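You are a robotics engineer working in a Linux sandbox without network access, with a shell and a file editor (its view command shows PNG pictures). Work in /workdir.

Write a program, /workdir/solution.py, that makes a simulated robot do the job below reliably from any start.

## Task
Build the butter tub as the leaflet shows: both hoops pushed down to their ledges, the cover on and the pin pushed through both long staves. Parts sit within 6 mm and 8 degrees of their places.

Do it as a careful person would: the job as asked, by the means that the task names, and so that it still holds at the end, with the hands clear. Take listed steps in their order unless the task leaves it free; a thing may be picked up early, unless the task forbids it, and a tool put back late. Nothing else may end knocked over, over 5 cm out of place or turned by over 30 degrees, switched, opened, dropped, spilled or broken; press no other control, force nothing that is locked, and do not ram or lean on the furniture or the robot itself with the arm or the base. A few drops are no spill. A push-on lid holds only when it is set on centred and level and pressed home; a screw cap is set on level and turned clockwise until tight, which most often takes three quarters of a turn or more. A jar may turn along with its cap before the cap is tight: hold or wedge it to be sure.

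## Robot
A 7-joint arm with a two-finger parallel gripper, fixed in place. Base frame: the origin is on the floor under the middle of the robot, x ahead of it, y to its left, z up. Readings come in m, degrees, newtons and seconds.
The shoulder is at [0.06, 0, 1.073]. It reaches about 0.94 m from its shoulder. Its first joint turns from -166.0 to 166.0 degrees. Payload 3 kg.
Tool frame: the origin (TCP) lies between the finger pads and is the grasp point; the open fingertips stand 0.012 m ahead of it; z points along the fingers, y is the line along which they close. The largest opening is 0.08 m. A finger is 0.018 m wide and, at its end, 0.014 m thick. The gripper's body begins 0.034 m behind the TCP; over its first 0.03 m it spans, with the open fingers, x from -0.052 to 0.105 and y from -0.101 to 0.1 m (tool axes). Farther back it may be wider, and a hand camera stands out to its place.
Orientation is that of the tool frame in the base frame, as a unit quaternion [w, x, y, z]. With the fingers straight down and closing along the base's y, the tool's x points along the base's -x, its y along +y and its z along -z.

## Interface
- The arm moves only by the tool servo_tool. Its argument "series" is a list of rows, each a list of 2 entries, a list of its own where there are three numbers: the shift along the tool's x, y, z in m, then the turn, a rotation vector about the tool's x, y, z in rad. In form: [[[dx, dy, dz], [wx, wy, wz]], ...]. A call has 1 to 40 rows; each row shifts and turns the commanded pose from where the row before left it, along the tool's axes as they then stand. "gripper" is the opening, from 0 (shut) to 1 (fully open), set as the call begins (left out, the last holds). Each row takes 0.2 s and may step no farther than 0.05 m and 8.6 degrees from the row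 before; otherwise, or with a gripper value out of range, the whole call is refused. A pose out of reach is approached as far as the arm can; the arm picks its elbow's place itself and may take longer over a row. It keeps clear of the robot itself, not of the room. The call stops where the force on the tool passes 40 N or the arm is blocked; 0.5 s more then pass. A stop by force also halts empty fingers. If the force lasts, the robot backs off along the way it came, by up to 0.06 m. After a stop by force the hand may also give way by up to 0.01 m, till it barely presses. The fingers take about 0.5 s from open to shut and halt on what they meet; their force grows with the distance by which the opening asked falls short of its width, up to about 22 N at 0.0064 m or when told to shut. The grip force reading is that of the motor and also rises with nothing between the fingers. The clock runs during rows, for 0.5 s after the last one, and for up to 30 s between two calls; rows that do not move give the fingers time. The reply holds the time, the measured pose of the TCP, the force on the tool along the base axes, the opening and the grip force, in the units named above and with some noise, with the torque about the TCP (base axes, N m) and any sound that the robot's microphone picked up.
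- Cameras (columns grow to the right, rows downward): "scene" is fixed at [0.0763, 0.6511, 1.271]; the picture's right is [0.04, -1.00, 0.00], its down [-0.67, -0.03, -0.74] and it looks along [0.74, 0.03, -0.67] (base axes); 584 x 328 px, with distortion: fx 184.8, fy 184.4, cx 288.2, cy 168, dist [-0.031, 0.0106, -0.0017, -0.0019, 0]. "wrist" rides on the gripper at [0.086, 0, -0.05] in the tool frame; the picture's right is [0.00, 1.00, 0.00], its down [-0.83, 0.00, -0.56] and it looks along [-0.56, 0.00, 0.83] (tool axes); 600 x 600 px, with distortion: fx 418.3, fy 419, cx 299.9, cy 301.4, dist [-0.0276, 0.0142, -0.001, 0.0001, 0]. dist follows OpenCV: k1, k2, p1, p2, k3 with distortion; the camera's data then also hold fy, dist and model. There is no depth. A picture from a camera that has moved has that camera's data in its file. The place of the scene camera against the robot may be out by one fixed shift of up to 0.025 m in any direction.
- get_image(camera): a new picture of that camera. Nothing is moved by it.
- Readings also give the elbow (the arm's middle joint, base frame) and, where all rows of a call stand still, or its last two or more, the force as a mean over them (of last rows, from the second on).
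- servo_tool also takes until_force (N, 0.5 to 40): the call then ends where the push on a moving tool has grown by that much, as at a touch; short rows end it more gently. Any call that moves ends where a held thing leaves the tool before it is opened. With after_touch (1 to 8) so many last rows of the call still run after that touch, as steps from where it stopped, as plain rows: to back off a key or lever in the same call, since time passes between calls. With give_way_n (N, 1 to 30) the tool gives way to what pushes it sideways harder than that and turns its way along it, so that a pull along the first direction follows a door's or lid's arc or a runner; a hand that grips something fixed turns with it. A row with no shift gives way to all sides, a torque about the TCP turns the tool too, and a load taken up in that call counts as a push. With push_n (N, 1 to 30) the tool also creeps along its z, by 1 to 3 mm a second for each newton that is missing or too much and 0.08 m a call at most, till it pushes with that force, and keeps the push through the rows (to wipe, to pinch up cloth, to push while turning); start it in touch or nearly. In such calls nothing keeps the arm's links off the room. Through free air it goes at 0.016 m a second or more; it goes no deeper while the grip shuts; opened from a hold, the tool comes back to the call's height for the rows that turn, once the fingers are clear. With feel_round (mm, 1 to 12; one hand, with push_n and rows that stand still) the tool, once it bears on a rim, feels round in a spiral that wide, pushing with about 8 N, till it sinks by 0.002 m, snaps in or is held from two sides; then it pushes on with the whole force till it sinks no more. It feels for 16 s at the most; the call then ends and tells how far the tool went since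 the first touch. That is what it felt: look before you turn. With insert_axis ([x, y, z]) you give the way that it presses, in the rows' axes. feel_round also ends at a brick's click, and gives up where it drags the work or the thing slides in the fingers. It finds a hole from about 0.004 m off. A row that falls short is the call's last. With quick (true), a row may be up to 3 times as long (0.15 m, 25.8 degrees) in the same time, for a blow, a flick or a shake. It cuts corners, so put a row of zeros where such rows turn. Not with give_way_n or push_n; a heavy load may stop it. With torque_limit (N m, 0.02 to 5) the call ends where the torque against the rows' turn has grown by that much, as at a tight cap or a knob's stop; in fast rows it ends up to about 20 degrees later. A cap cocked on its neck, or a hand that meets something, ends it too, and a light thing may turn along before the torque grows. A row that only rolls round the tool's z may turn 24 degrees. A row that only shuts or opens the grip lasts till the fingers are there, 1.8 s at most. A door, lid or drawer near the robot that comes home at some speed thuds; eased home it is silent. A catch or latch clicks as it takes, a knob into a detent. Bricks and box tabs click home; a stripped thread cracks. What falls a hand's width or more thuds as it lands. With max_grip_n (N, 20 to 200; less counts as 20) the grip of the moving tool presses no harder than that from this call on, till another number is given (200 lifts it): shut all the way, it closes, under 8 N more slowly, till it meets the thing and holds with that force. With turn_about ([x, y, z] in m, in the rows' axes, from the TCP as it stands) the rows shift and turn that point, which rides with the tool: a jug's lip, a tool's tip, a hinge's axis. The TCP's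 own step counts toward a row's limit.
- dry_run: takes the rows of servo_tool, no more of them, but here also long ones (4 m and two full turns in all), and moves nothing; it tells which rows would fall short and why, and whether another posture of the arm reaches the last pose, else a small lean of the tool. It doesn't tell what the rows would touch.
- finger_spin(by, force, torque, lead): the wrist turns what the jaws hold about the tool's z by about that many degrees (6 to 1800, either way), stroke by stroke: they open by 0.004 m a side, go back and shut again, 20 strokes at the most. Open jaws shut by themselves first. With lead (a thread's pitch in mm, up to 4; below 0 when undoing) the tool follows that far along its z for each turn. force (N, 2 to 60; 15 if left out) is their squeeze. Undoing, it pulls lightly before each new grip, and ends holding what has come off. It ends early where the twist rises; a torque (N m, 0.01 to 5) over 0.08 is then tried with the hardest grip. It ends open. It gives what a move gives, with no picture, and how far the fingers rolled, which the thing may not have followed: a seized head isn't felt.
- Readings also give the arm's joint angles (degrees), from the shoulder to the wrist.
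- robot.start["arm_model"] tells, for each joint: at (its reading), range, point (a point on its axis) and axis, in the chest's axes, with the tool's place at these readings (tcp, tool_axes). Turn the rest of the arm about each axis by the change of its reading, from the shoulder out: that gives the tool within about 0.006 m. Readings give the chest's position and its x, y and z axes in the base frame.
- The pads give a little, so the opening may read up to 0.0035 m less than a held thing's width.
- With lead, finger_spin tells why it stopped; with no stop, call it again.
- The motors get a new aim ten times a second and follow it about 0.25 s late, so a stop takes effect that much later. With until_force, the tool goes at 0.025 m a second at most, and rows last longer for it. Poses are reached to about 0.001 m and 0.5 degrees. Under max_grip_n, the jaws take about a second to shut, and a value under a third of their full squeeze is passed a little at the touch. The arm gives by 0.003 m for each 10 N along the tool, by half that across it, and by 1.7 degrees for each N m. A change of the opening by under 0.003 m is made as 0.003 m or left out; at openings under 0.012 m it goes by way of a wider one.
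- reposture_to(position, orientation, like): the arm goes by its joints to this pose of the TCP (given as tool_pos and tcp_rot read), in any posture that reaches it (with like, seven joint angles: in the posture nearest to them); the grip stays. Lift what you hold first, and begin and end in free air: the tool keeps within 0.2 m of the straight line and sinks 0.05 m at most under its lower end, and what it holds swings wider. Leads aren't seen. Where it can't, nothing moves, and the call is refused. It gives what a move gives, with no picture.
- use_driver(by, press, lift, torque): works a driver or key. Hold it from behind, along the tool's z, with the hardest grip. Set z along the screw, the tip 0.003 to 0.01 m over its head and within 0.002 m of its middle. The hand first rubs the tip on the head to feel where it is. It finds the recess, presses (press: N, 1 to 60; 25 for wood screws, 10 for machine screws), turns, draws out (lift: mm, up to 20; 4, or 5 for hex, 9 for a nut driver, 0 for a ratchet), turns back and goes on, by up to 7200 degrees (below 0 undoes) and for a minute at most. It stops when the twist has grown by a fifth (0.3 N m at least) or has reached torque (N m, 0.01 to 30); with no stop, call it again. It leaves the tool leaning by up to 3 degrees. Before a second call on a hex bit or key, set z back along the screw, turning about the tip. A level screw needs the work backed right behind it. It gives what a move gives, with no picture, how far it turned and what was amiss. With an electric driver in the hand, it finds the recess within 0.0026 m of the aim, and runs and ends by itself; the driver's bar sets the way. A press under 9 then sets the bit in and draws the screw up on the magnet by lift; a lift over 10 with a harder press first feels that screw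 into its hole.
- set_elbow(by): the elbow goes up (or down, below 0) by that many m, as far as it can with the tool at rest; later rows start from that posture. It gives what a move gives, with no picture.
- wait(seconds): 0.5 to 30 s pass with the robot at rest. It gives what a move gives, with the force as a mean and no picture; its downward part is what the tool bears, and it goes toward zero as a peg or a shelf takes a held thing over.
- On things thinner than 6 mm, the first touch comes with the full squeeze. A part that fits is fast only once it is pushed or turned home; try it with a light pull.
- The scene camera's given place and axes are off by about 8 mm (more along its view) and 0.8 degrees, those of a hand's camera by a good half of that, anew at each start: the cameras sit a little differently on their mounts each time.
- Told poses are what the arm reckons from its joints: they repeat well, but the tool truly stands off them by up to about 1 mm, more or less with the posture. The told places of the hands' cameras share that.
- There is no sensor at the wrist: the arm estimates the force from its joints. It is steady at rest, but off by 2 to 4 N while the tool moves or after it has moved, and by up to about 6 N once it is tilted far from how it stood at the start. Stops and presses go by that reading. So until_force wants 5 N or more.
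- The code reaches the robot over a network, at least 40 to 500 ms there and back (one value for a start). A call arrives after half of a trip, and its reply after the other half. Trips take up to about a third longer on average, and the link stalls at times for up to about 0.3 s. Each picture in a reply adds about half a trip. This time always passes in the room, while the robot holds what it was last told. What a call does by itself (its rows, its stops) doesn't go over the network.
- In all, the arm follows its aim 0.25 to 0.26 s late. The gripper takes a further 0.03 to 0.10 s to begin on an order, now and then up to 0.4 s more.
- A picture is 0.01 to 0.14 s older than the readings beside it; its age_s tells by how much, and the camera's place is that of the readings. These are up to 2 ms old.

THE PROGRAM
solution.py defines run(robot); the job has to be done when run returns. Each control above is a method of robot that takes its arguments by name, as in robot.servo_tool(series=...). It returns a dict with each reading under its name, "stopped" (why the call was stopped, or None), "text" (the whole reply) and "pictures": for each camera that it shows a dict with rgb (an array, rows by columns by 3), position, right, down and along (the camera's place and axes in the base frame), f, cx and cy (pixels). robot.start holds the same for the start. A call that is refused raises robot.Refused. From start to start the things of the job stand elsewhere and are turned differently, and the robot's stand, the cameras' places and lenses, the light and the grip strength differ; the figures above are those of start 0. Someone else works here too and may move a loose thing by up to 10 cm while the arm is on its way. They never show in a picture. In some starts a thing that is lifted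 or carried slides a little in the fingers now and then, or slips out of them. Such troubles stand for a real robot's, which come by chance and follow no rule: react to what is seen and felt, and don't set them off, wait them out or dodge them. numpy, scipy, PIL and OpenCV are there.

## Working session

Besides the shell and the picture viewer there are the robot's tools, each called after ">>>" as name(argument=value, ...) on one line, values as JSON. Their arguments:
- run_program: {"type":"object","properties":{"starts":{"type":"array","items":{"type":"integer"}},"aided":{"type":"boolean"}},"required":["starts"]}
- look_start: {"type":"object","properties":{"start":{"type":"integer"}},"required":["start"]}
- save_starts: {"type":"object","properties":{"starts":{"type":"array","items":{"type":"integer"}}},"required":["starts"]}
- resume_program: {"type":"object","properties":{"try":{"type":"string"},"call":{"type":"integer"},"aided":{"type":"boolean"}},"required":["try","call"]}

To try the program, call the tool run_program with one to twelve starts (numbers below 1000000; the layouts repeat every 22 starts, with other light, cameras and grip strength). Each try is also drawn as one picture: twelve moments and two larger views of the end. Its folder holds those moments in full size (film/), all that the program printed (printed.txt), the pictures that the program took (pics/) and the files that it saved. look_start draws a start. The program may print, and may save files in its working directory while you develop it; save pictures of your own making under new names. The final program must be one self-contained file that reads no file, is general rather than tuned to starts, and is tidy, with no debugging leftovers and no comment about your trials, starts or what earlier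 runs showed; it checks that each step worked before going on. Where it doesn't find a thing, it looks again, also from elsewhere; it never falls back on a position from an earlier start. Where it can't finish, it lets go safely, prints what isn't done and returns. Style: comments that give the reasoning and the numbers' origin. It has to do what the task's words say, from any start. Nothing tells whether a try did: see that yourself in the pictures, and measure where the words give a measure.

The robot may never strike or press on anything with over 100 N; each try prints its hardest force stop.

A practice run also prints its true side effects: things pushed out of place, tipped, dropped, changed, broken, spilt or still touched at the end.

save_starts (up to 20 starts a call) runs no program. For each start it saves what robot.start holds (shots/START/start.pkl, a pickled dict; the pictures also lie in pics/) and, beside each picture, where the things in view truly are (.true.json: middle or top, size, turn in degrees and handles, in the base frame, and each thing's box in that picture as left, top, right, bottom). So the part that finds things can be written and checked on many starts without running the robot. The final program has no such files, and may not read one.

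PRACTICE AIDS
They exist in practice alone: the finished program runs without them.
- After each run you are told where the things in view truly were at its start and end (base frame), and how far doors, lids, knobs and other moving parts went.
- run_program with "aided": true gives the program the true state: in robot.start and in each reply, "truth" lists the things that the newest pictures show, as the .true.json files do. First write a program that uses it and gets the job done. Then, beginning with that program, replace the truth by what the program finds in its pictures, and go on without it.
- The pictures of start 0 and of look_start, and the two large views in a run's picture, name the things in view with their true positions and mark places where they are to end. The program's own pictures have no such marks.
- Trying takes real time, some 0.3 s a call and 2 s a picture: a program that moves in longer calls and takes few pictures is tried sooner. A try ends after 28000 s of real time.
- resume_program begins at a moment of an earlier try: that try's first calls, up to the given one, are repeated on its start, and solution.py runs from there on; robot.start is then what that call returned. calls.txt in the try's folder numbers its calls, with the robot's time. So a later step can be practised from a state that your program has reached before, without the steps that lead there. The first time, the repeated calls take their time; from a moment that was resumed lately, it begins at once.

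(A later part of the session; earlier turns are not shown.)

```bash
cd /workdir/dev; cat src/84_plans.py src/90_job.py
```

```text
# ------------------------------------------------------------------ choosing the next move


@dataclass
class Move:
    """A part to be carried by a plan (the holds to take it and to set it down), slid by a run of motions, or pushed by a step."""

    part: Part
    end: np.ndarray
    plan: list = None
    motions: np.ndarray = None
    sinks: bool = False
    step: np.ndarray = None


@contextmanager
def supposing(part, T):
    actual, part.T = part.T, T
    try:
        yield
    finally:
        part.T = actual


def carry(scene, part, places, then=None, extra=NO_BOXES):
    """The best move of the part to one of the places after which then() holds. With places None, any way to take it."""
    obstacles = np.concatenate([scene.obstacles(part), extra])
    starts, grasps = picks(part, scene.parts(part), obstacles)
    if not starts or places is None:
        plan = cheapest([starts], obstacles)
        return plan and Move(part, part.T, plan)
    ends = drops(part.shape, grasps, places() if callable(places) else places, obstacles)
    for _ in range(5):
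        plan = cheapest([starts, ends], obstacles)
        if not plan:
            break
        with supposing(part, plan[1].T):
            good = then is None or then()
        laden = np.concatenate([hand_boxes(plan[0].width), placed(inv(plan[0].grasp), part.shape.boxes)])
        if good and route(plan[0].q_laden, plan[1].q_laden, laden, obstacles) is not None:
            return Move(part, plan[1].T, plan)
        # Where only the way is lacking, the place is still tried with the hand standing otherwise.
        ends = [hold for hold in ends if not close_to(hold.T, plan[1].T, 0.02, 20 * DEG)
                or good and apart(hold.grasp, plan[1].grasp)[1] > 20 * DEG]
    return None


def lies(part):
    return part.shape is COVER or (part.shape not in HOOPS and abs(part.T[2, 2]) < 0.5)


def among(T, poses):
    return any(close_to(T, other, 0.015, 14 * DEG) for other in poses)


def slide(scene, part, then):
    """The shortest slide of a lying part after which then() holds.

    A stave that leans on its side, by over 27 degrees, would tip when pressed, so it is pushed if that can be done.
    """
    push = part.shape in STAVES and abs(part.T[2, 1]) > 0.45 and nudge(scene, part)
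    if push:
        return push
    refused = [end for _, end in scene.slides]
    for motions, end, sinks in slides(scene, part) if lies(part) else ():
        if len(refused) > len(scene.slides) + 60:
            break
        if not among(end, refused):
            with supposing(part, end):
                good = then()
            if good and sliding_path(scene, part, motions):
                return Move(part, end, motions=motions, sinks=sinks)
            refused.append(end)
    return None


def nudge(scene, part):
    """The best push for a lying part. It is less sure in its outcome than a slide, but also moves a part that is wedged."""
    for step in nudges(scene, part)[:20] if lies(part) else ():
        end = shifted(part.T, step)
        if not among(end, [end for _, end in scene.slides]) and nudging_path(scene, part, step):
            return Move(part, end, step=step)
    return None


def stations(scene, part):
    """Where a part can wait: a stave in a slot, the others on the board."""
    return slot_places(scene, part) if part.shape in STAVES else lying_places(scene, part)


def first(moves):
    return next(filter(None, moves), None)


def uppermost(parts):
    return sorted(parts, key=lambda p: 0.02 * len(p.failed) - p.middle[2])


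def moves_toward(scene, parts, goals):
    """Ever longer ways to bring one of the parts to a goal; the first move of each, or None."""
    def ready(part):
        return carry(scene, part, goals)

    def nearly_ready(part):
        return carry(scene, part, lambda: goals + stations(scene, part))

    for part in parts:
        yield ready(part)
    for part in parts:
        yield carry(scene, part, lambda: stations(scene, part), lambda: ready(part))
    for part in (p for p in parts if p.shape in STAVES and not nearly_ready(p)):
        yield carry(scene, part, lambda: lying_places(scene, part), lambda: nearly_ready(part))


def set_aside(scene, part, avoid, then=None):
    """A move that takes a part well away from a point."""
    def away(places):
        for place in places:
            place.cost += 2 * np.exp(-norm((place.T[:3, 3] - avoid)[:2]) / 0.12)
        return [place for place in places if norm((apply(place.T, part.shape.middle) - part.middle)[:2]) > 0.03]

    return ((part.shape in STAVES and carry(scene, part, lambda: away(slot_places(scene, part)), then))
            or carry(scene, part, lambda: away(lying_places(scene, part, [avoid])), then))


def neighbours(scene, part, reach=0.14):
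    """The loose parts round a part, the nearest first; those that were moved before come later."""
    near = [(gaps(part.boxes, other.boxes, reach).min(), other) for other in scene.loose if other is not part]
    return [other for gap, other in sorted(near, key=lambda n: n[0] + 0.04 * n[1].shoves)
            if gap < reach and other.shoves < 3]


def shove(scene, other, part, then=None):
    move = set_aside(scene, other, part.middle, then)
    other.shoves += bool(move)
    return move


def making_room(scene, part, wanted):
    """A move for a neighbour without which wanted() would find a move for the part."""
    for other in neighbours(scene, part)[:4]:
        with supposing(other, shifted(other.T, UP)):
            helps = wanted()
        move = helps and shove(scene, other, part, wanted)
        if move:
            return move
    return None


def openness(scene, part):
    """How far a part lies from the tall things, less how far it lies beyond easy reach."""
    tall = np.concatenate([finished_tub(scene), boxes_of(filter(None, [scene.leaflet]))])
    return min(point_gaps(part.middle[None], tall).min(), 0.2) - max(0, out_from_shoulder(part.middle) - 0.7)


def moves_to_free(scene, parts):
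    """Moves that let the hand get at one of the parts: by sliding or pushing it, or by taking its neighbours away."""
    def freeing_slide(part):
        return slide(scene, part, lambda: carry(scene, part, None))

    def slide_to_the_open(part):
        before = openness(scene, part)
        return slide(scene, part, lambda: openness(scene, part) > before + 0.015)

    shut_in = [part for part in parts if not carry(scene, part, None)] or parts
    for part in shut_in:        # after two slides that have left it where it was, pushes and slides take turns
        in_vain = sum(among(part.T, [start]) for start, _ in scene.slides)
        if in_vain and in_vain % 2 == 0:
            yield nudge(scene, part)
    for part in shut_in:
        yield making_room(scene, part, partial(carry, scene, part, None))
    for part in shut_in:
        for other in neighbours(scene, part, 2 * MM):
            if other.middle[2] > part.middle[2]:
                yield shove(scene, other, part)
        yield freeing_slide(part)
    for part in shut_in:
        yield making_room(scene, part, partial(freeing_slide, part))
    for part in shut_in:
        for other in neighbours(scene, part):
            if other.middle[2] > scene.floor + 0.04 or other in neighbours(scene, part, 0.04):
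                yield shove(scene, other, part)
    for part in shut_in:
        for other in neighbours(scene, part, 0.05):
            yield freeing_slide(other)
    yield from map(slide_to_the_open, shut_in)
    for part in shut_in + [other for part in shut_in for other in neighbours(scene, part, 0.01)]:
        yield nudge(scene, part)


def next_move(scene, shape, goals):
    """The next move toward one of the goals, or None. Where the hand has no room there, it is made, or the margins are cut."""
    def has_room(*without):
        obstacles = scene.obstacles(*without)
        return cheapest([drops(shape, grasps_of(shape), goals, obstacles)], obstacles)

    parts = uppermost(p for p in scene.loose if p.shape is shape)
    move = first(moves_toward(scene, parts, goals))
    if not move and not has_room():
        if has_room(*scene.loose):
            return first(set_aside(scene, other, scene.tub.middle, has_room) for other in neighbours(scene, scene.tub, 0.2))
        for goal in goals:
            goal.squeeze = 2.5 * MM
        move = first(moves_toward(scene, parts, goals))
    return move or first(moves_to_free(scene, parts))


def clearing_move(scene):
    """A move for a part that the tub's staves would touch, or would shut in, while there is still room to get at it."""
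    tub = finished_tub(scene)

    def stays_free(part):
        return gaps(part.boxes, tub).min() > 0.025 and carry(scene, part, None, extra=tub)

    def way_clear(part, near):
        then = partial(stays_free, part)
        return set_aside(scene, part, scene.tub.middle, then) or (near and slide(scene, part, then))

    for part in uppermost(p for p in scene.loose if p.shoves < 3):
        gap = gaps(part.boxes, tub, 0.15).min()
        if gap < 0.15 and not stays_free(part):
            move = way_clear(part, gap < 0.05)
            part.shoves += bool(move)
            move = move or (gap < 0.05 and making_room(scene, part, partial(way_clear, part, True)))
            if move:
                return move
    return None
# ------------------------------------------------------------------ the job


class Job:
    def __init__(self, robot):
        self.arm = Arm(robot)
        self.scene = Scene(self.arm)
        self.hand = Hand(self.scene)

    def make(self, move, goals):
        """Make a planned move from what a close look shows. Gives the place that the part went to, if it was carried."""
        scene, hand, part = self.scene, self.hand, move.part
        views = scene.check(part)
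        if move.plan is None:
            return hand.slide(move, views) if move.step is None else hand.nudge(move, views)
        place = move.plan[1].place
        places = [goal for goal in goals if goal.name == place.name] or [place]
        move = carry(scene, part, places)
        if not move:
            raise Trouble(f"seen closely, the {part.shape.name} cannot be taken as planned")
        hand.take(part, move.plan[0], views)
        return hand.put(places)

    def at_a_loss(self, shape):
        """With no move to make, look closely at the parts of this kind, for they may be false finds, and then everywhere."""
        self.scene.slides = self.scene.slides[-1:]
        for part in [p for p in self.scene.loose if p.shape is shape]:
            part.failed = part.failed[-1:]
            self.scene.check(part)
        self.scene.look_everywhere()
        raise Trouble(f"no {shape.name} can be taken")

    def recover(self):
        """After a trouble, what the hand holds is put somewhere safe, and the tub is looked at anew."""
        scene, hand = self.scene, self.hand
        hand.back_out()
        if not hand.part:
            return
        for choose in (stations, lying_places):
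            if hand.part:
                places = choose(scene, hand.part)
                for place in places:
                    place.cost += 10 * norm(place.T[:3, 3] - hand.part.middle)
                with reported():
                    hand.put(places)
        if hand.part:
            hand.put_anyhow()
        self.check_tub()

    def check_tub(self):
        """Look whether the staves stand in their places; in doubt, look again from all sides."""
        scene = self.scene
        scene.sort_out()
        views = scene.look_into_tub()
        doubtful = scene.review_tub(views, 0.3) and LIGHT_HOOP not in scene.built
        if doubtful or not all(scene.update(scene.built[shape], views) for shape in (COVER, PIN) if shape in scene.built):
            scene.look_round(scene.tub.middle)
        scene.sort_out()

    def straighten_staves(self):
        """A stave that leans inward by over 2.5 degrees is in its neighbour's way, so it is set upright."""
        scene = self.scene
        for k, stave in scene.built.items():
            place = groove_place(scene, k, 0.7)
            if apply(inv(place.T) @ stave.T, stave.shape.height * UP)[0] < -0.045 * stave.shape.height:
                self.hand.straighten(stave, place)

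    def next_stave(self):
        """One move toward the next stave of the leaflet: the two long ones, those at the back, those in front.

        Of the short ones, those beside a long one come first, while their other side is still free.
        """
        scene = self.scene
        empty = [k for k in (0, 5, 1, 4, 2, 3, 6, 9, 7, 8) if k not in scene.built]
        shape = stave_for(empty[0])
        goals = [place for k in (empty[:1] if shape is SHORT else empty) if stave_for(k) is shape
                 for place in groove_places(scene, k)]
        move = clearing_move(scene) or next_move(scene, shape, goals)
        place = self.make(move or self.at_a_loss(shape), goals)
        if place and place.name is not None:
            self.check_tub()
            self.straighten_staves()

    def fit_part(self, shape):
        """One move toward putting a hoop, the cover or the pin on the tub."""
        scene = self.scene
        if shape is PIN:
            scene.look_at_holes()
        goals = final_places(scene, shape)
        if self.make(next_move(scene, shape, goals) or self.at_a_loss(shape), goals) in goals:
            self.check_tub()

    def push_hoop(self, shape):
        """A hoop that is pushed on one side locks, so it is pushed from four sides in turn, till it is felt on its ledge on all."""
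        scene, heights = self.scene, []
        for sides in 3 * [(234, 252, 270), (54, 72, 90), (306, 288, 270), (126, 108, 90)]:
            heights.append(self.hand.push_hoop(shape, sides))
            felt = [height for height in heights[-4:] if height is not None]
            if len(heights) >= 4 and felt and max(felt) < 2.5 * MM:
                break
        else:
            raise Trouble(f"the {shape.name} does not go down to its ledge")
        if max(felt) < -4 * MM:
            scene.forget(scene.built[shape])
            scene.look_round(scene.tub.middle)
            raise Trouble(f"the {shape.name} is not on the tub")
        scene.pushed.add(shape)
        for k in range(10):
            scene.built[k].T = groove_place(scene, k, HOOPED_LEAN).T
        self.check_tub()

    def steps_left(self):
        """What the leaflet still asks for, in its order: the words for each step and the way to get on with it."""
        scene = self.scene
        steps = [("finding the parts", scene.survey, self.scene.surveyed),
                 ("the staves", self.next_stave, all(k in scene.built for k in range(10)))]
        for shape in HOOPS + (COVER, PIN):
            steps.append((f"putting the {shape.name} on", partial(self.fit_part, shape), shape in scene.built))
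            if shape in HOOPS:
                steps.append((f"pushing the {shape.name} down", partial(self.push_hoop, shape), shape in scene.pushed))
        return [(words, step) for words, step, done in steps if not done]

    def build(self):
        """The job takes some 30 moves. It is given up after 200, or after 30 without progress."""
        best, idle = np.inf, 0
        for _ in range(200):
            left = self.steps_left()
            still = len(left) - len(self.scene.built)
            best, idle = min(best, still), (idle + 1) * (still >= best)
            if not left or idle > 30:
                break
            with reported():
                left[0][1]()
            with reported():
                self.recover()


@contextmanager
def reported():
    """Whatever goes wrong in a step is told, and the job goes on from a new look."""
    try:
        yield
    except Exception as trouble:
        print(f"{type(trouble).__name__}: {trouble}.")


def run(robot):
    job = Job(robot)
    job.build()
    with reported():
        job.hand.withdraw()
    left = [words for words, _ in job.steps_left()]
    print(f"Not done: {', '.join(left)}." if left else "The tub is built.")
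```

```bash
cd /workdir/dev; cat src/10_geometry.py src/20_parts.py; cat lib.py
```

```text
from contextlib import contextmanager
from dataclasses import dataclass
from functools import cached_property, lru_cache, partial
from itertools import product

import cv2
import numpy as np
from scipy.spatial.transform import Rotation

# ------------------------------------------------------------------ geometry
# Lengths are in m and angles in rad unless a name says otherwise. A pose is a
# 4 x 4 matrix. A box is a 5 x 3 array: its three axes, its middle, its half sizes.

MM = 0.001
DEG = np.pi / 180
UP = np.array([0.0, 0.0, 1.0])
norm = np.linalg.norm


def unit(v):
    v = np.asarray(v, float)
    return v / (norm(v, axis=-1, keepdims=True) + 1e-12)


def dot(a, b):
    return np.einsum("...i,...i->...", a, b)


def rot(axis, angle):
    """Rotation matrices about x, y or z (axis 0, 1, 2)."""
    angle = np.asarray(angle, float)
    i, j = (axis + 1) % 3, (axis + 2) % 3
    R = np.zeros(angle.shape + (3, 3))
    R[..., axis, axis] = 1
    R[..., i, i] = R[..., j, j] = np.cos(angle)
    R[..., j, i] = np.sin(angle)
    R[..., i, j] = -R[..., j, i]
    return R


def from_rotvec(w):
    return Rotation.from_rotvec(w).as_matrix()


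def to_rotvec(R):
    return Rotation.from_matrix(R).as_rotvec()


def axes(z, x):
    """The right-handed frame with this z, and its x as near to the given x as can be."""
    z = unit(z)
    y = unit(np.cross(z, x))
    return np.stack([np.cross(y, z), y, z + 0 * y], -1)


def pose(R=np.eye(3), p=(0, 0, 0)):
    R, p = np.asarray(R, float), np.asarray(p, float)
    T = np.zeros(np.broadcast_shapes(R.shape[:-2], p.shape[:-1]) + (4, 4))
    T[..., :3, :3], T[..., :3, 3], T[..., 3, 3] = R, p, 1
    return T


def inv(T):
    Rt = np.swapaxes(T[..., :3, :3], -1, -2)
    return pose(Rt, -(Rt @ T[..., :3, 3:])[..., 0])


def apply(T, points):
    return np.asarray(points, float) @ np.swapaxes(T[..., :3, :3], -1, -2) + (
        T[:3, 3] if T.ndim == 2 else T[..., None, :3, 3])


def shifted(T, by):
    return pose(T[..., :3, :3], T[..., :3, 3] + by)


def heading(v):
    return np.arctan2(v[..., 1], v[..., 0])


def level_dir(angle):
    return rot(2, angle)[..., 0]


def angle_between(a, b):
    return np.arccos(np.clip(dot(unit(a), unit(b)), -1, 1))


def apart(A, B):
    """Distance and angle between two poses."""
    return norm(A[:3, 3] - B[:3, 3]), norm(to_rotvec(A[:3, :3].T @ B[:3, :3]))


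def close_to(A, B, distance, angle):
    return bool(np.all(np.less(apart(A, B), (distance, angle))))


def between(A, B, step, turn):
    """Poses on the straight way from A to B (A left out), at most step and turn apart."""
    w = to_rotvec(A[:3, :3].T @ B[:3, :3])
    way = B[:3, 3] - A[:3, 3]
    n = int(max(1, np.ceil(norm(way) / step), np.ceil(norm(w) / turn)))
    f = np.arange(1, n + 1)[:, None] / n
    return pose(A[:3, :3] @ from_rotvec(f * w), A[:3, 3] + f * way)


def within(points, area, margin=0.0):
    """Which points lie over an area that is given by two corners."""
    return ((points[..., :2] > area[0] + margin) & (points[..., :2] < area[1] - margin)).all(-1)


def box(x, y, z):
    """A box from its spans along x, y and z in mm."""
    lo, hi = np.sort(np.array([x, y, z], float).T, 0) * MM
    return np.vstack([np.eye(3), (lo + hi) / 2, (hi - lo) / 2])


def placed(T, boxes):
    """Boxes (n) carried by one pose or by many: the result is (..., n, 5, 3)."""
    out = boxes @ np.swapaxes(T[..., None, :3, :3], -1, -2)
    out[..., 3, :] += T[..., None, :3, 3]
    out[..., 4, :] = boxes[..., 4, :]
    return out


def grown(boxes, by):
    out = boxes.copy()
    out[..., 4, :] += by
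    return out


SIGNS = np.array([[x, y, z] for x in (-1, 1) for y in (-1, 1) for z in (-1, 1)], float)
NO_BOXES = np.zeros((0, 5, 3))


def corners(boxes):
    return boxes[..., 3:4, :] + (SIGNS * boxes[..., 4:5, :]) @ boxes[..., :3, :]


def point_gaps(points, boxes):
    """Distance of each point (n) from each box (m), 0 inside: (n, m)."""
    local = points @ boxes[:, :3].reshape(-1, 3).T - dot(boxes[:, :3], boxes[:, 3:4]).ravel()
    out = np.maximum(np.abs(local) - boxes[:, 4].ravel(), 0).reshape(len(points), len(boxes), 3)
    return np.sqrt(dot(out, out))


def pair_gaps(a, b):
    """Gap between boxes a[i] and b[i] by the 15 separating axes; below 0 where they overlap."""
    R = a[:, :3] @ np.swapaxes(b[:, :3], 1, 2)
    A = np.abs(R)
    t = dot(a[:, :3], (b[:, 3] - a[:, 3])[:, None])
    ha, hb = a[:, 4], b[:, 4]
    best = np.maximum((np.abs(t) - ha - dot(A, hb[:, None])).max(1),
                      (np.abs((t[:, None] @ R)[:, 0]) - hb - (ha[:, None] @ A)[:, 0]).max(1))
    i, j = [1, 2, 0], [2, 0, 1]
    reach = np.abs(t[:, j, None] * R[:, i] - t[:, i, None] * R[:, j])
    width = (ha[:, i, None] * A[:, j] + ha[:, j, None] * A[:, i]
             + hb[:, None, i] * A[:, :, j] + hb[:, None, j] * A[:, :, i])
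    length = np.sqrt(np.maximum(1 - R * R, 0))
    crossed = np.where(length > 0.05, (reach - width) / np.maximum(length, 0.05), -np.inf)
    return np.maximum(best, crossed.max((1, 2)))


def gaps(moving, fixed, far=0.03):
    """For each moving box, the gap to the nearest fixed box, cut off at far."""
    flat = moving.reshape(-1, 5, 3)
    out = np.full(len(flat), float(far))
    for s in range(0, len(flat), 4000):
        a = flat[s:s + 4000]
        reach = norm(a[:, 4], axis=1) + far
        lo, hi = (a[:, 3] - reach[:, None]).min(0), (a[:, 3] + reach[:, None]).max(0)
        span = (np.abs(fixed[:, :3]) * fixed[:, 4, :, None]).sum(1)
        b = fixed[((fixed[:, 3] + span > lo) & (fixed[:, 3] - span < hi)).all(1)]
        i, j = np.nonzero(point_gaps(a[:, 3], b) < reach[:, None])
        if len(i):
            np.minimum.at(out, s + i, pair_gaps(a[i], b[j]))
    return out.reshape(moving.shape[:-2])


def hidden(eye, points, boxes):
    """Which points have one of the boxes between them and the eye."""
    if not len(boxes) or not len(points):
        return np.zeros(len(points), bool)
    start = dot(boxes[:, :3], eye - boxes[:, 3:4])
    way = ((points - eye) @ boxes[:, :3].reshape(-1, 3).T).reshape(len(points), -1, 3)
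    way = 1 / np.where(np.abs(way) < 1e-9, 1e-9, way)
    mid, half = -start * way, boxes[:, 4] * np.abs(way)
    enter, leave = (mid - half).max(2), (mid + half).min(2)
    return ((enter < leave) & (enter < 1) & (leave > 0)).any(1)


# ------------------------------------------------------------------ the kit
# Sizes in mm, measured by fitting these same outlines to close pictures of the parts.


def loft(rings, caps=True):
    """Edges (start, end and both face normals) of a solid stacked from counter-clockwise rings along z."""
    S = np.asarray(rings, float) * MM
    nxt = np.roll(S, -1, 1)
    side = unit(np.cross(unit(nxt[1:] - S[:-1]), unit(S[1:] - nxt[:-1])))
    cap = np.tile(UP, (1, S.shape[1], 1))
    faces = np.concatenate([-cap if caps else side[:1], side, cap])
    groups = ((S, S[:-1]), (nxt, S[1:]), (faces[:-1], side), (faces[1:], np.roll(side, 1, 1)))
    return np.stack([np.concatenate([g.reshape(-1, 3) for g in group]) for group in groups], 1)


def outline(ring, z, inward=False):
    """The top edge of an upright wall; inward where the wall faces the ring's middle."""
    A = np.c_[ring, np.full(len(ring), z)] * MM
    B = np.roll(A, -1, 0)
    wall = np.cross(unit(B - A), UP)
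    return np.stack([A, B, np.tile(UP, (len(A), 1)), -wall if inward else wall], 1)


def circle(radius, n=48, phase=0.0):
    return radius * level_dir(phase + np.arange(n) * 2 * np.pi / n)[:, :2]


def rectangle(x, y):
    return np.array([(x[0], y[0]), (x[1], y[0]), (x[1], y[1]), (x[0], y[1])], float)


def at_height(ring, z):
    return np.c_[ring, np.full(len(ring), z)]


def carried(T, edges):
    return np.concatenate([apply(T, edges[:, :2]), edges[:, 2:] @ T[:3, :3].T], 1)


def ring_boxes(inner, outer, z, n=20):
    half = (inner + outer) / 2 * np.tan(np.pi / n)
    return placed(pose(rot(2, np.arange(n) * 2 * np.pi / n)),
                  np.array([box((inner, outer), (-half, half), z)]))[:, 0]


def disc_boxes(apothem, z, n=10):
    """A regular polygon as the union of the strips between its opposite sides."""
    half = apothem * np.tan(np.pi / n)
    return placed(pose(rot(2, np.arange(n // 2) * 2 * np.pi / n)),
                  np.array([box((-apothem, apothem), (-half, half), z)]))[:, 0]


class Shape:
    """A part's edges as sample points, the boxes round it, and boxes within it that hide its far edges."""

    def __init__(self, name, edges, boxes, core=NO_BOXES, step=0.006):
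        self.name, self.boxes, self.core = name, np.array(boxes), np.array(core)
        self.edges = edges = np.concatenate(edges)
        length = norm(edges[:, 1] - edges[:, 0], axis=1)
        bend = angle_between(edges[:, 2], edges[:, 3])
        keep = (length > 1.5 * MM) & (bend > 2 * DEG)
        edges, length, bend = edges[keep], length[keep], bend[keep]
        count = np.maximum(1, np.round(length / step)).astype(int)
        e = np.repeat(np.arange(len(edges)), count)
        f = np.concatenate([(np.arange(c) + 0.5) / c for c in count])[:, None]
        self.points = edges[e, 0] + f * (edges[e, 1] - edges[e, 0])
        self.along = unit(edges[e, 1] - edges[e, 0])
        self.normals = edges[e, 2:]
        self.length = (length / count)[e]
        # The facets of a round surface show only where they form its outline.
        self.crease = bend[e] > 32 * DEG
        tips = corners(self.boxes).reshape(-1, 3)
        self.middle = (tips.min(0) + tips.max(0)) / 2
        self.size = norm(tips - self.middle, axis=1).max()


def stave_shape(name, height):
    """Origin: foot of the flat inner face. x points out of the tub and z up the stave."""
    def section(z, thick, cut=0.0, inner=0.0):
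        # The sides are bevelled by 18 degrees (ten staves); the outer face is an arc.
        corner = thick - 3.1 * (56 + thick) / 70
        half = [17.5 + 0.325 * x - cut for x in (inner, corner)]
        arc = [(thick - (thick - corner) * s * s, half[1] * s, z) for s in np.linspace(-1, 1, 5)]
        return [(inner, half[0], z), (inner, -half[0], z)] + arc

    edges = [loft([section(0, 12.7, 2.7, 2.3), section(5.5, 14), section(52, 14), section(55, 11),
                   section(95, 11), section(98, 8), *[section(125, 8)] * (height > 125),
                   section(height - 5, 8), section(height, 6)])]
    if name == "long stave":
        for x, sign in ((0, -1), (8, 1)):
            rim = outline(circle(HOLE_RADIUS / MM, 12), 0, inward=True)
            edges.append(carried(pose(axes((sign, 0, 0), UP), (x * MM, 0, HOLE_HEIGHT)), rim))
    steps = ((14, 21, (0, 55)), (11, 20, (55, 98)), (8, 19.2, (98, height)))
    shape = Shape(name, edges, [box((0, t), (-w, w), z) for t, w, z in steps],
                  [box((0.4, t - 3.2), (-17.3, 17.3), (max(z[0] - 3, 5), z[1] - 3)) for t, _, z in steps])
    shape.height = height * MM
    # For rough searches: some points on the sharp edges, and the straight edges that a line
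    # in space may be, each with the number of turns to try about it.
    lengthwise = np.flatnonzero(shape.crease & (np.abs(shape.along[:, 2]) > 0.95))
    crosswise = np.flatnonzero(shape.crease & (np.abs(shape.along[:, 1]) > 0.9)
                               & (np.abs(np.abs(shape.points[:, 1]) - 0.011) < 0.006))
    crosswise = crosswise[np.abs(shape.points[crosswise, 2] - shape.middle[2]) > 0.058]
    shape.sparse = np.r_[lengthwise[::3], crosswise]
    y = shape.points[shape.sparse, 1]
    side = np.arange(len(y)) < len(lengthwise[::3])
    shape.regions = np.float32([side & (y > 0), side & (y < 0), ~side]).T
    runs = [((0, 17.5, 3), (0, 17.5, height)), ((10.9, 21, 5), (10.9, 21, 52)), ((8, 20.1, 55), (8, 20.1, 95)),
            ((11.5, 21.2, 5), (7.5, 20, 95)), ((11.5, 21.2, 5), (4, 19, height)), ((5.2, 19.2, 98), (5.2, 19.2, height))]
    shape.anchors = [(*(np.array(run) * (MM, side * MM, MM)), 48) for run in runs for side in (-1, 1)]
    shape.anchors += [(*(np.array([(x, -18, z), (x, 18, z)]) * MM), 120)
                      for x, z in ((2, 0), (11, 3), (11, 53), (8, 96), (2, height))]
    return shape


@lru_cache(maxsize=None)
def crown_shape(stave, free_sides):
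    """Joints hardly show, so a stave in the tub is known by its top and by its free sides (1 toward y, -1 away)."""
    y, z = stave.edges[:, :2, 1], stave.edges[:, :2, 2]
    at_side = np.abs(y).min(1) > 0.017
    shows = np.where(at_side, np.isin(np.sign(y[:, 0]), free_sides) & (z.min(1) > 0.05) | (z.max(1) > 0.13), z.min(1) > 0.119)
    return Shape(stave.name, [stave.edges[shows]], stave.boxes, stave.core, step=0.005)


def hoop_shape(name, inner):
    """Origin: middle of the lower rim. The wall is 4.5 mm thick and 17 mm high."""
    outer = inner + 4.5
    rims = np.concatenate([outline(circle(outer), 17), outline(circle(inner), 17, inward=True)])
    lower = carried(pose(rot(0, np.pi), (0, 0, 17 * MM)), rims)
    shape = Shape(name, [rims, lower], ring_boxes(inner, outer, (0, 17)),
                  ring_boxes(inner + 1, outer - 1.5, (1, 16)), step=0.009)
    shape.radius = (inner + outer) / 2 * MM
    return shape


def cover_shape():
    """Origin: middle of the plug's underside. x runs along the handle, from flat to flat."""
    first = np.arccos(53.5 / 63)
    angles = np.linspace(first, np.pi - first, 11)
    rim = 63 * level_dir(np.r_[angles, angles + np.pi])[:, :2]
    handle = rectangle((-39.9, 39.9), (-7.9, 7.9))
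    edges = [loft([at_height(rim, 8.4), at_height(rim, 17)]),
             loft([at_height(handle, 17), at_height(handle, 31.6)], caps=False)]
    grip = box((-40, 40), (-8, 8), (17, 32))
    boxes = [grip, box((-53.5, 53.5), (-40, 40), (0, 17)), box((-42, 42), (-54, 54), (0, 17)),
             box((-25, 25), (-62, 62), (8, 17))]
    core = [grown(grip, -MM), box((-52, 52), (-33, 33), (9, 16.5)), box((-33, 33), (-52, 52), (9, 16.5))]
    return Shape("cover", edges, boxes, core, step=0.008)


def pin_shape():
    """Origin: the tip. z runs to the head."""
    profile = ((3, 0), (5, 5), (5, 145), (9.9, 145.01), (9.9, 171.5))
    return Shape("pin", [loft([at_height(circle(r, 20), z) for r, z in profile])],
                 [box((-5, 5), (-5, 5), (0, 145)), box((-9.5, 9.5), (-9.5, 9.5), (145, 171.5))],
                 [box((-3.3, 3.3), (-3.3, 3.3), (1, 146)), box((-6.8, 6.8), (-6.8, 6.8), (145.5, 171))])


def bottom_shape(rim):
    """Origin: middle of the underside. x points at one of the ten flats of the floor."""
    floor = circle(53.1 / np.cos(np.pi / 10), 10, np.pi / 10)
    edges = [outline(floor, 26), outline(circle(74.5), 28), outline(circle(71.05), 28, inward=True)]
    return Shape("tub bottom", edges if rim else edges[:1],
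                 np.concatenate([ring_boxes(71, 74.5, (0, 28)), disc_boxes(54.5, (0, 26))]),
                 np.concatenate([ring_boxes(71.3, 73.3, (0, 27)), disc_boxes(52.3, (0, 25))]), step=0.008)


def board_shape(rim):
    """Origin: on the board's face where the tub belongs. The two racks lie toward -x."""
    edges = [outline(rectangle((-430, 430), (-215, 115)), -1.8)] * rim      # below its eased corner
    boxes = [box((-430, 430), (-215, 115), (-12, 0))]
    for y in RACK_ROWS:
        edges.append(outline(rectangle((-400, -130), (y - 31, y + 31)), RACK_HEIGHT))
        boxes.append(box((-400, -130), (y - 31, y + 31), (0, RACK_HEIGHT)))
        edges += [outline(rectangle((x - 8, x + 8), (y - 23.5, y + 23.5)), RACK_HEIGHT, inward=True)
                  for x in RACK_SLOTS]
    rests = [box((x - 5, x + 5), (-175, -145), (0, 17.5)) for x in (-50, 30)]       # for the pin
    # Between its slots a rack is solid.
    ends = np.r_[-400, np.add.outer(RACK_SLOTS, (-8, 8)).ravel(), -130].reshape(-1, 2)
    core = [box(x, (y - 31, y + 31), (0, RACK_HEIGHT)) for x in ends for y in RACK_ROWS]
    core += [box((-400, -130), (y + s * 23.5, y + s * 31), (0, RACK_HEIGHT)) for s in (-1, 1) for y in RACK_ROWS]
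    # The rests are solid up to their notches.
    core += [box((x - 5, x + 5), (-174, -146), (0, 12)) for x in (-50, 30)]
    return Shape("board", edges, boxes + rests, grown(np.array(boxes[:1] + core), -MM), step=0.012)


RACK_ROWS, RACK_SLOTS, RACK_HEIGHT = (5, -135), (-375, -320, -265, -210, -155), 21.5
BOARD_THICKNESS, BOARD_AREA = 0.010, np.array([(-430, -215), (430, 115)]) * MM
TABLE_AREA = np.array([(-570, -232), (560, 260)]) * MM      # what there is of the table round the board
HOLE_HEIGHT, HOLE_RADIUS = 0.158, 0.0062
SHORT, LONG = stave_shape("short stave", 125), stave_shape("long stave", 180)
LIGHT_HOOP, DARK_HOOP = hoop_shape("light hoop", 66.6), hoop_shape("dark hoop", 63.6)
BOTTOM, FLOOR = bottom_shape(rim=True), bottom_shape(rim=False)
BOARD, RACKS = board_shape(rim=True), board_shape(rim=False)
COVER, PIN = cover_shape(), pin_shape()


class Part:
    """A shape and the pose at which it was last seen."""

    def __init__(self, shape, T, score=0.0):
        self.shape, self.T, self.score = shape, T, score
        self.gain = self.lead = self.shown = 0.0
        self.failed = []        # grasps that did not hold, as tool poses in the part's frame
        self.shoves = 0         # how often it was moved only to make room
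        self.doubts = 0         # how many close looks running did not bear it out

    @property
    def boxes(self):
        return placed(self.T, self.shape.boxes)

    @property
    def middle(self):
        return apply(self.T, self.shape.middle)


def boxes_of(parts):
    return np.concatenate([NO_BOXES] + [part.boxes for part in parts])


import glob,json,os,sys,time,pickle
os.environ.setdefault('OMP_NUM_THREADS','1'); os.environ.setdefault('OPENBLAS_NUM_THREADS','1')
for _f in sorted(glob.glob('/workdir/dev/src/*.py')):
    exec(compile(open(_f).read(),_f,'exec'))
from mont import mont
np.set_printoptions(precision=4,suppress=True,linewidth=170)
SCANS=['007_start0','007_start7']+['008_start%d'%s for s in (111,112,113,114,115,119,120,121,123,128)]
def load(run,mount=None,opening=0.08,only=None):
    mount=mount or Calibration(); out=[]; qs={}
    if os.path.exists(f'/workdir/runs/{run}/q.txt'):
        m=picmap(run); qs={m[c]:(np.array(q)*DEG,g) for c,q,g in map(json.loads,open(f'/workdir/runs/{run}/q.txt')) if c in m}
    for f in sorted(glob.glob(f'/workdir/runs/{run}/pics/*_wrist.png'),key=lambda f:int(f.split('/')[-1].split('_')[0])):
        name=int(f.split('/')[-1].split('_')[0])
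        if only is not None and name not in only: continue
        p=json.load(open(f[:-4]+'.json')); p['rgb']=cv2.imread(f)[...,::-1].copy()
        if name in qs: q,g=qs[name]
        else:
            q=postures(pose(Rotation.from_matrix(np.column_stack([p[k] for k in ("right","down","along")])).as_matrix(),p['position'])@inv(CAMERA)); q=q[0] if len(q) else np.zeros(7); g=opening
        v=View(p,mount,q,opening and g); v.name=name; out.append(v)
    return out
def views(run,cal,a,b):
    m=picmap(run); return load(run,cal,only=[m[c] for c in m if a<=c<=b])
def truth(run): return json.load(open(f'/workdir/runs/{run}/truth.json'))
COLS=[(0,255,255),(255,255,0),(255,0,255),(0,255,0),(0,0,255),(255,128,0),(0,128,255),(255,255,255),(128,255,128),(255,128,128)]
def draw(view,parts,scale=1,centre=None,half=None,lines=(),cover=True,labels=False):
    if centre is None: o=np.zeros(2); size=view.size
    else: o=view.pixels(np.asarray(centre,float))-half; size=np.array([2*half,2*half])
    M=np.array([[scale,0,-o[0]*scale],[0,scale,-o[1]*scale]],float)
    im=cv2.warpAffine(np.uint8(cv2.transform(np.float32(view.colour),np.linalg.inv(COLOUR_MIX)/64).clip(0,255))[...,::-1].copy(),M,tuple(int(x) for x in size*scale),flags=cv2.INTER_CUBIC)
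    def seg(a,b,c):
        a,b=[np.clip((view.pixels(x)-o)*scale*16,-1e6,1e6).astype(int) for x in (a,b)]
        for p,q in zip(a,b): cv2.line(im,tuple(p.tolist()),tuple(q.tolist()),c,1,cv2.LINE_AA,4)
    for k,p in enumerate(parts):
        i=seen(p,view,boxes_of([q for q in parts if q is not p and q.shape not in (BOARD,BOTTOM)]) if cover else NO_BOXES); s=p.shape
        d=s.along[i]*s.length[i,None]*0.3
        seg(apply(p.T,s.points[i]-d),apply(p.T,s.points[i]+d),COLS[k%10])
        if labels:
            u=(view.pixels(p.middle)-o)*scale
            if np.abs(u).max()<1e4: cv2.putText(im,str(k),(int(u[0]),int(u[1])),0,0.5,COLS[k%10],2)
    if len(lines): seg(lines[:,0],lines[:,1],(0,0,255))
    return im
def scan(r):
    off,tubT,bT,k=pickle.load(open(f'/workdir/runs/{r}/cal.pkl','rb')); m=Calibration(); m.mount=off
    return load(r,m)[k:],Part(BOTTOM,tubT),Part(BOARD,bT)
def tcentre(p): return apply(p.T,(0.007,0,p.shape.height/2))
def compare(staves,T,verbose=True):
    T=[x for x in T if x['name'].endswith('stave')]; used=set(); out=[]
    for k,p in enumerate(staves):
        d=[norm(tcentre(p)-x['centre']) for x in T]; j=int(np.argmin(d)); x=T[j]
        tilt=np.degrees(np.arccos(p.T[2,2])); yaw=heading(p.T[:3,0])/DEG
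        ok=d[j]<0.004 and x['name']==p.shape.name and abs(tilt-x['tilt'])<2.5
        if ok: used.add(j)
        out.append(f"{k}:{'ok' if ok else 'BAD'} {p.shape.name[0]} s{p.score:.2f} l{getattr(p,'lead',0):.2f} d{d[j]*1e3:.1f} t{tilt:.0f}/{x['tilt']}"+(f" g{p.gain:.0f} b{p.face[0]:.2f} c{p.face[1][0]:.0f},{p.face[1][1]/p.face[1][0]:.2f},{p.face[1][2]/p.face[1][0]:.2f}" if hasattr(p,'face') else ''))
    if verbose: print('  ',' | '.join(out if verbose==2 else [o for o,p in zip(out,staves) if 'BAD' in o or p.score<0.62]))
    miss=[x for j,x in enumerate(T) if j not in used]
    print('   missed',[(x['name'][0],x['centre'],x['tilt']) for x in miss])
SH={s.name:s for s in (SHORT,LONG,LIGHT_HOOP,DARK_HOOP,COVER,PIN,BOTTOM,BOARD)}
def ref(r): return [Part(SH[n],T) for n,T in pickle.load(open(f'/workdir/runs/{r}/ref.pkl','rb'))]
def residuals(items,key):
    """items: (part, view, cover). key(point mm, along)->group; prints the shift of each group in the part's frame"""
    G={}
    for p,v,cov in items:
        f=matches(p,v,cov,3)
        if not f: continue
        i,P,n,off,cl,_=f; g=pull(v,P,n)@p.T[:3,:3]
        for k,gg,o,c in zip(i,g,off,cl):
            kk=key(p.shape.points[k]*1e3,p.shape.along[k])
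            if kk is not None: G.setdefault(kk,[]).append(np.r_[gg,o,c])
    for k in sorted(G):
        A=np.array(G[k]); st,H=robust_step(A[:,:3]*1e-3,A[:,3],A[:,4],np.ones(3)*1,0.7)
        print(k,len(A),'clear %.2f'%A[:,4].mean(),st.round(2),'res %.2f'%np.median(np.abs(A[:,:3]*1e-3@st-A[:,3])[A[:,4]>0.5]) if (A[:,4]>0.5).any() else '')
def planim(b,lines=(),boxes=NO_BOXES,title='',k=430):
    im=np.full((int(.85*k),int(1.4*k),3),255,np.uint8); Bi=inv(b.T)
    px=lambda P:(np.c_[(P[:,0]+.7)*k,(0.55-P[:,1])*k]).astype(np.int32)
    col=lambda z:tuple(int(c) for c in cv2.applyColorMap(np.uint8([[np.clip(z/0.27*255+15,0,255)]]),cv2.COLORMAP_JET)[0,0])
    for tips in sorted(corners(boxes),key=lambda t:t[:,2].max()):
        X=apply(Bi,tips); cv2.polylines(im,[cv2.convexHull(px(X))],True,col(X[:,2].max()),1)
    for l in lines:
        X=apply(Bi,l); u=px(X); cv2.line(im,tuple(u[0].tolist()),tuple(u[1].tolist()),col(X[:,2].mean()),1,cv2.LINE_AA)
    u=px(apply(Bi,SHOULDER[None]))[0]; cv2.circle(im,tuple(u.tolist()),int(.79*k),(200,200,200))
    cv2.putText(im,title,(5,15),0,0.5,(0,0,0)); cv2.rectangle(im,(0,0),(im.shape[1]-1,im.shape[0]-1),(0,0,0)); return im
exec(compile(open('/workdir/dev/devkit.py').read(),'devkit','exec'))
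def cp(run,n):
    return restore(f'/workdir/runs/{run}/cp_{n}.pkl',None)
def picmap(run):
    calls=[int(l.split()[0]) for l in open(f'/workdir/runs/{run}/calls.txt') if 'get_image' in l]
    names=sorted(int(f.split('/')[-1].split('_')[0]) for f in glob.glob(f'/workdir/runs/{run}/pics/*_wrist.png'))
    names=[n for n in names if n>0]
    return dict(zip(calls[::-1],names[::-1]))
def pic(run,n,mount,opening=0.008):
    return load(run,mount,opening,only=[picmap(run)[n]])[0]
```

```bash
cd /workdir/dev; cat src/30_arm.py; grep -n "leaflet" src/*.py
```

```text
# ------------------------------------------------------------------ the arm's kinematics and bulk
# Link vectors with all joints at 0, as they follow from robot.start["arm_model"].

SHOULDER = np.array([0.06, 0.0, 1.073])
UPPER_ARM = np.array([0.0825, 0.0, 0.316])
FOREARM = np.array([-0.0825, 0.0, 0.384])
WRIST_TO_TCP = np.array([-0.088, 0.0, 0.207])
LIMITS = DEG * np.array([[-164, 164], [-99, 99], [-164, 164], [6, 174],
                         [-164, 164], [-33, 179], [-209, 119]], float)
FULL_OPENING = 0.08

# The hand in the tool frame. The outer spans are the data sheet's; the steps
# between them were measured in pictures of the hand.
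HAND = np.array([
    box((-21, 21), (-101, 101), (-64, -34)),     # body, near the fingers
    box((-26, 26), (-104, 102), (-104, -64)),    # body, behind
    box((-32, 32), (-70, 70), (-104, -76)),      # body, round the flange
    box((-52, -20), (-23, 23), (-95, -46)),      # box on its back
    box((72, 106), (-17, 17), (-85, -44)),       # camera
    box((30, 80), (-8, 8), (-108, -66)),         # camera's stalk
    box((-45, 45), (-102, 45), (-158, -100)),    # flange with its grip
])
WRIST_BULK = np.array([box((-132, 48), (-56, 56), (-82, 51))])
FOREARM_BULK = np.array([box((-56, 56), (-60, 130), (-260, 53))])
# The robot's own column, the pole on the back left corner of its stand, and that stand, in the base frame.
ROBOT_BULK = np.array([box((-160, 150), (-95, 95), (700, 1200)), box((-200, -145), (142, 198), (700, 1800)),
                       box((-160, 160), (-150, 150), (600, 760))])
# The wrist camera in the tool frame: its right, down and along axes and its place.
CAMERA = pose(axes((-0.56, 0, 0.83), (0, 1, 0)), (0.086, 0, -0.05))


def fingers(opening):
    """Each finger as three boxes: it is 14 mm thick at its end and 27 mm at its root."""
    y = opening / 2 / MM
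    return np.array([box((-w, w), (s * y, s * (y + thick)), z) for s in (-1, 1)
                     for w, thick, z in ((9, 14, (0, 12)), (9.5, 18, (-12, 0)), (11, 27, (-34, -12)))])


def hand_boxes(opening):
    return np.concatenate([fingers(opening), HAND])


def chain(q):
    """The frames after each joint, and the places of elbow, wrist and TCP."""
    frames = [rot(2, q[..., 0])]
    for joint, axis in enumerate((1, 2, 1, 2, 1, 2), 1):
        frames.append(frames[-1] @ rot(axis, q[..., joint]))
    elbow = SHOULDER + frames[2] @ UPPER_ARM
    wrist = elbow + frames[3] @ FOREARM
    return frames, elbow, wrist, wrist + frames[5] @ WRIST_TO_TCP


def tool_pose(q):
    frames, _, _, tcp = chain(q)
    return pose(frames[6], tcp)


def joint_axes(q):
    """The direction of each joint's axis, and a point on it."""
    frames, elbow, wrist, tcp = chain(q)
    return np.array([F[:, 2 - k % 2] for k, F in enumerate(frames)]), np.array([SHOULDER] * 3 + [elbow, wrist, wrist, tcp])


def clears_pole(q):
    """The arm itself keeps the middle of its elbow 0.15 m from the pole's axis."""
    return norm((chain(q)[1] - ROBOT_BULK[1, 3])[..., :2], axis=-1) > 0.158


def link_boxes(q):
    frames, _, wrist, _ = chain(q)
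    return np.concatenate([placed(pose(frames[5], wrist), WRIST_BULK),
                           placed(pose(frames[4], wrist), FOREARM_BULK)], -3)


def joint_room(q):
    return np.minimum(q - LIMITS[:, 0], LIMITS[:, 1] - q)


def posture_cost(q):
    """Low for an upright elbow, far from the joints' stops and from full stretch (joint 4 at 27 degrees)."""
    return (0.5 * q[..., 2] ** 2 + 0.1 * q[..., 4] ** 2
            + 15 * (np.maximum(0, 0.35 - joint_room(q)) ** 2).sum(-1)
            + 8 * np.maximum(0, 55 * DEG - q[..., 3]) ** 2)


def in_reach(T):
    """A quick test for many poses: the flange, 0.207 m behind the TCP, gets no farther than 0.8 m from the shoulder."""
    return norm(T[..., :3, 3] - WRIST_TO_TCP[2] * T[..., :3, 2] - SHOULDER, axis=-1) < 0.8


def postures(T, steps=110):
    """All postures that reach a pose, best first. For a given joint 7 the rest has a closed form."""
    q7 = np.linspace(*LIMITS[6], steps)
    R6 = T[:3, :3] @ rot(2, -q7)
    to_wrist = T[:3, 3] - R6 @ WRIST_TO_TCP - SHOULDER
    a, b = norm(UPPER_ARM), norm(FOREARM)
    straight = np.arctan2(UPPER_ARM[0], UPPER_ARM[2]) - np.arctan2(FOREARM[0], FOREARM[2])
    with np.errstate(invalid="ignore"):
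        q4 = straight + np.arccos((dot(to_wrist, to_wrist) - a * a - b * b) / (2 * a * b))
        in4 = rot(1, -q4) @ UPPER_ARM + FOREARM
        in6 = (to_wrist[:, None] @ R6)[:, 0]
        q5 = np.arcsin(-in6[:, 1] / in4[:, 0])
    k = np.tile(np.flatnonzero(np.isfinite(q5)), 2)
    q5 = q5[k]
    q5[len(k) // 2:] = -q5[len(k) // 2:] % (2 * np.pi) - np.pi
    q6 = np.arctan2(in4[k, 0] * np.cos(q5), in4[k, 2]) - np.arctan2(in6[k, 0], in6[k, 2])
    q6 = (q6 + np.pi / 2) % (2 * np.pi) - np.pi / 2
    R3 = R6[k] @ rot(1, -q6) @ rot(2, -q5) @ rot(1, -q4[k])
    q = np.concatenate([np.stack([
        np.arctan2(s * R3[:, 1, 2], s * R3[:, 0, 2]), s * np.arccos(np.clip(R3[:, 2, 2], -1, 1)),
        np.arctan2(s * R3[:, 2, 1], -s * R3[:, 2, 0]), q4[k], q5, q6, q7[k]], -1) for s in (1, -1)])
    q = q[(joint_room(q).min(1) > 6 * DEG) & (q[:, 3] > 36 * DEG) & (np.abs(q[:, 2]) < 75 * DEG)]
    q = q[clears_pole(q)]
    return q[np.argsort(posture_cost(q))]


def few_postures(T):
    """Up to four of the better postures for a pose, which differ well from one another."""
    q = postures(T)
    return q[::min(7, len(q) // 4 + 1)][:4]


def follow(q, poses):
    """The postures along close-set poses by least joint motion, as the servo goes; None if it cannot."""
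    out = []
    for T in poses:
        before = q
        for _ in range(10):
            frames, _, _, tcp = chain(q)
            E = T[:3, :3] @ frames[6].T
            error = np.r_[T[:3, 3] - tcp, (E - E.T)[[2, 0, 1], [1, 2, 0]] / 2]
            if norm(error) < 0.002:
                break
            spin, pivots = joint_axes(q)
            J = np.hstack([np.cross(spin, tcp - pivots), spin]).T
            free = J.T * np.clip(joint_room(q) / (14 * DEG), 0, 1)[:, None] ** 4       # a joint near its stop does less
            q = q + free @ np.linalg.solve(J @ free + 2e-5 * np.eye(6), error)
        else:
            return None
        if joint_room(q).min() < 2 * DEG or q[3] < 32 * DEG or np.abs(q - before).max() > 25 * DEG:
            return None
        out.append(q)
    return np.array(out) if clears_pole(np.array(out)).all() else None


src/50_finding.py:343:def find_leaflet(lines, board):
src/50_finding.py:344:    """The leaflet's stand as a part with one box: its page is the sloping plane that holds the most line length."""
src/50_finding.py:367:    return Part(Shape("leaflet", [outline(rectangle((0, 10), (0, 10)), 0)], [page], [core]), pose(R))
src/50_finding.py:401:    """The parts whose images may be blanked out in a search: all but the board and the leaflet, which lie behind others."""
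src/70_scene.py:32:        self.tub = self.board = self.leaflet = None
src/70_scene.py:55:        fixtures = [p for p in (self.tub, self.board, self.leaflet) if p]
src/70_scene.py:91:        # The leaflet on its stand is the tallest thing near the work, at 0.26 m.
src/70_scene.py:134:        self.leaflet = find_leaflet(space_lines(self.views, self.floor, self.floor + 0.3)[0], self.board)
src/70_scene.py:135:        if self.leaflet:
src/70_scene.py:400:            kept = [self.leaflet] + [self.tub, *self.built.values()] * int(moved < 3 * MM)
src/70_scene.py:429:# Eye and target in the board's frame. These show the leaflet's stand and what lies right of the tub.
src/84_plans.py:152:    tall = np.concatenate([finished_tub(scene), boxes_of(filter(None, [scene.leaflet]))])
src/90_job.py:69:        """One move toward the next stave of the leaflet: the two long ones, those at the back, those in front.
src/90_job.py:113:        """What the leaflet still asks for, in its order: the words for each step and the way to get on with it."""
```

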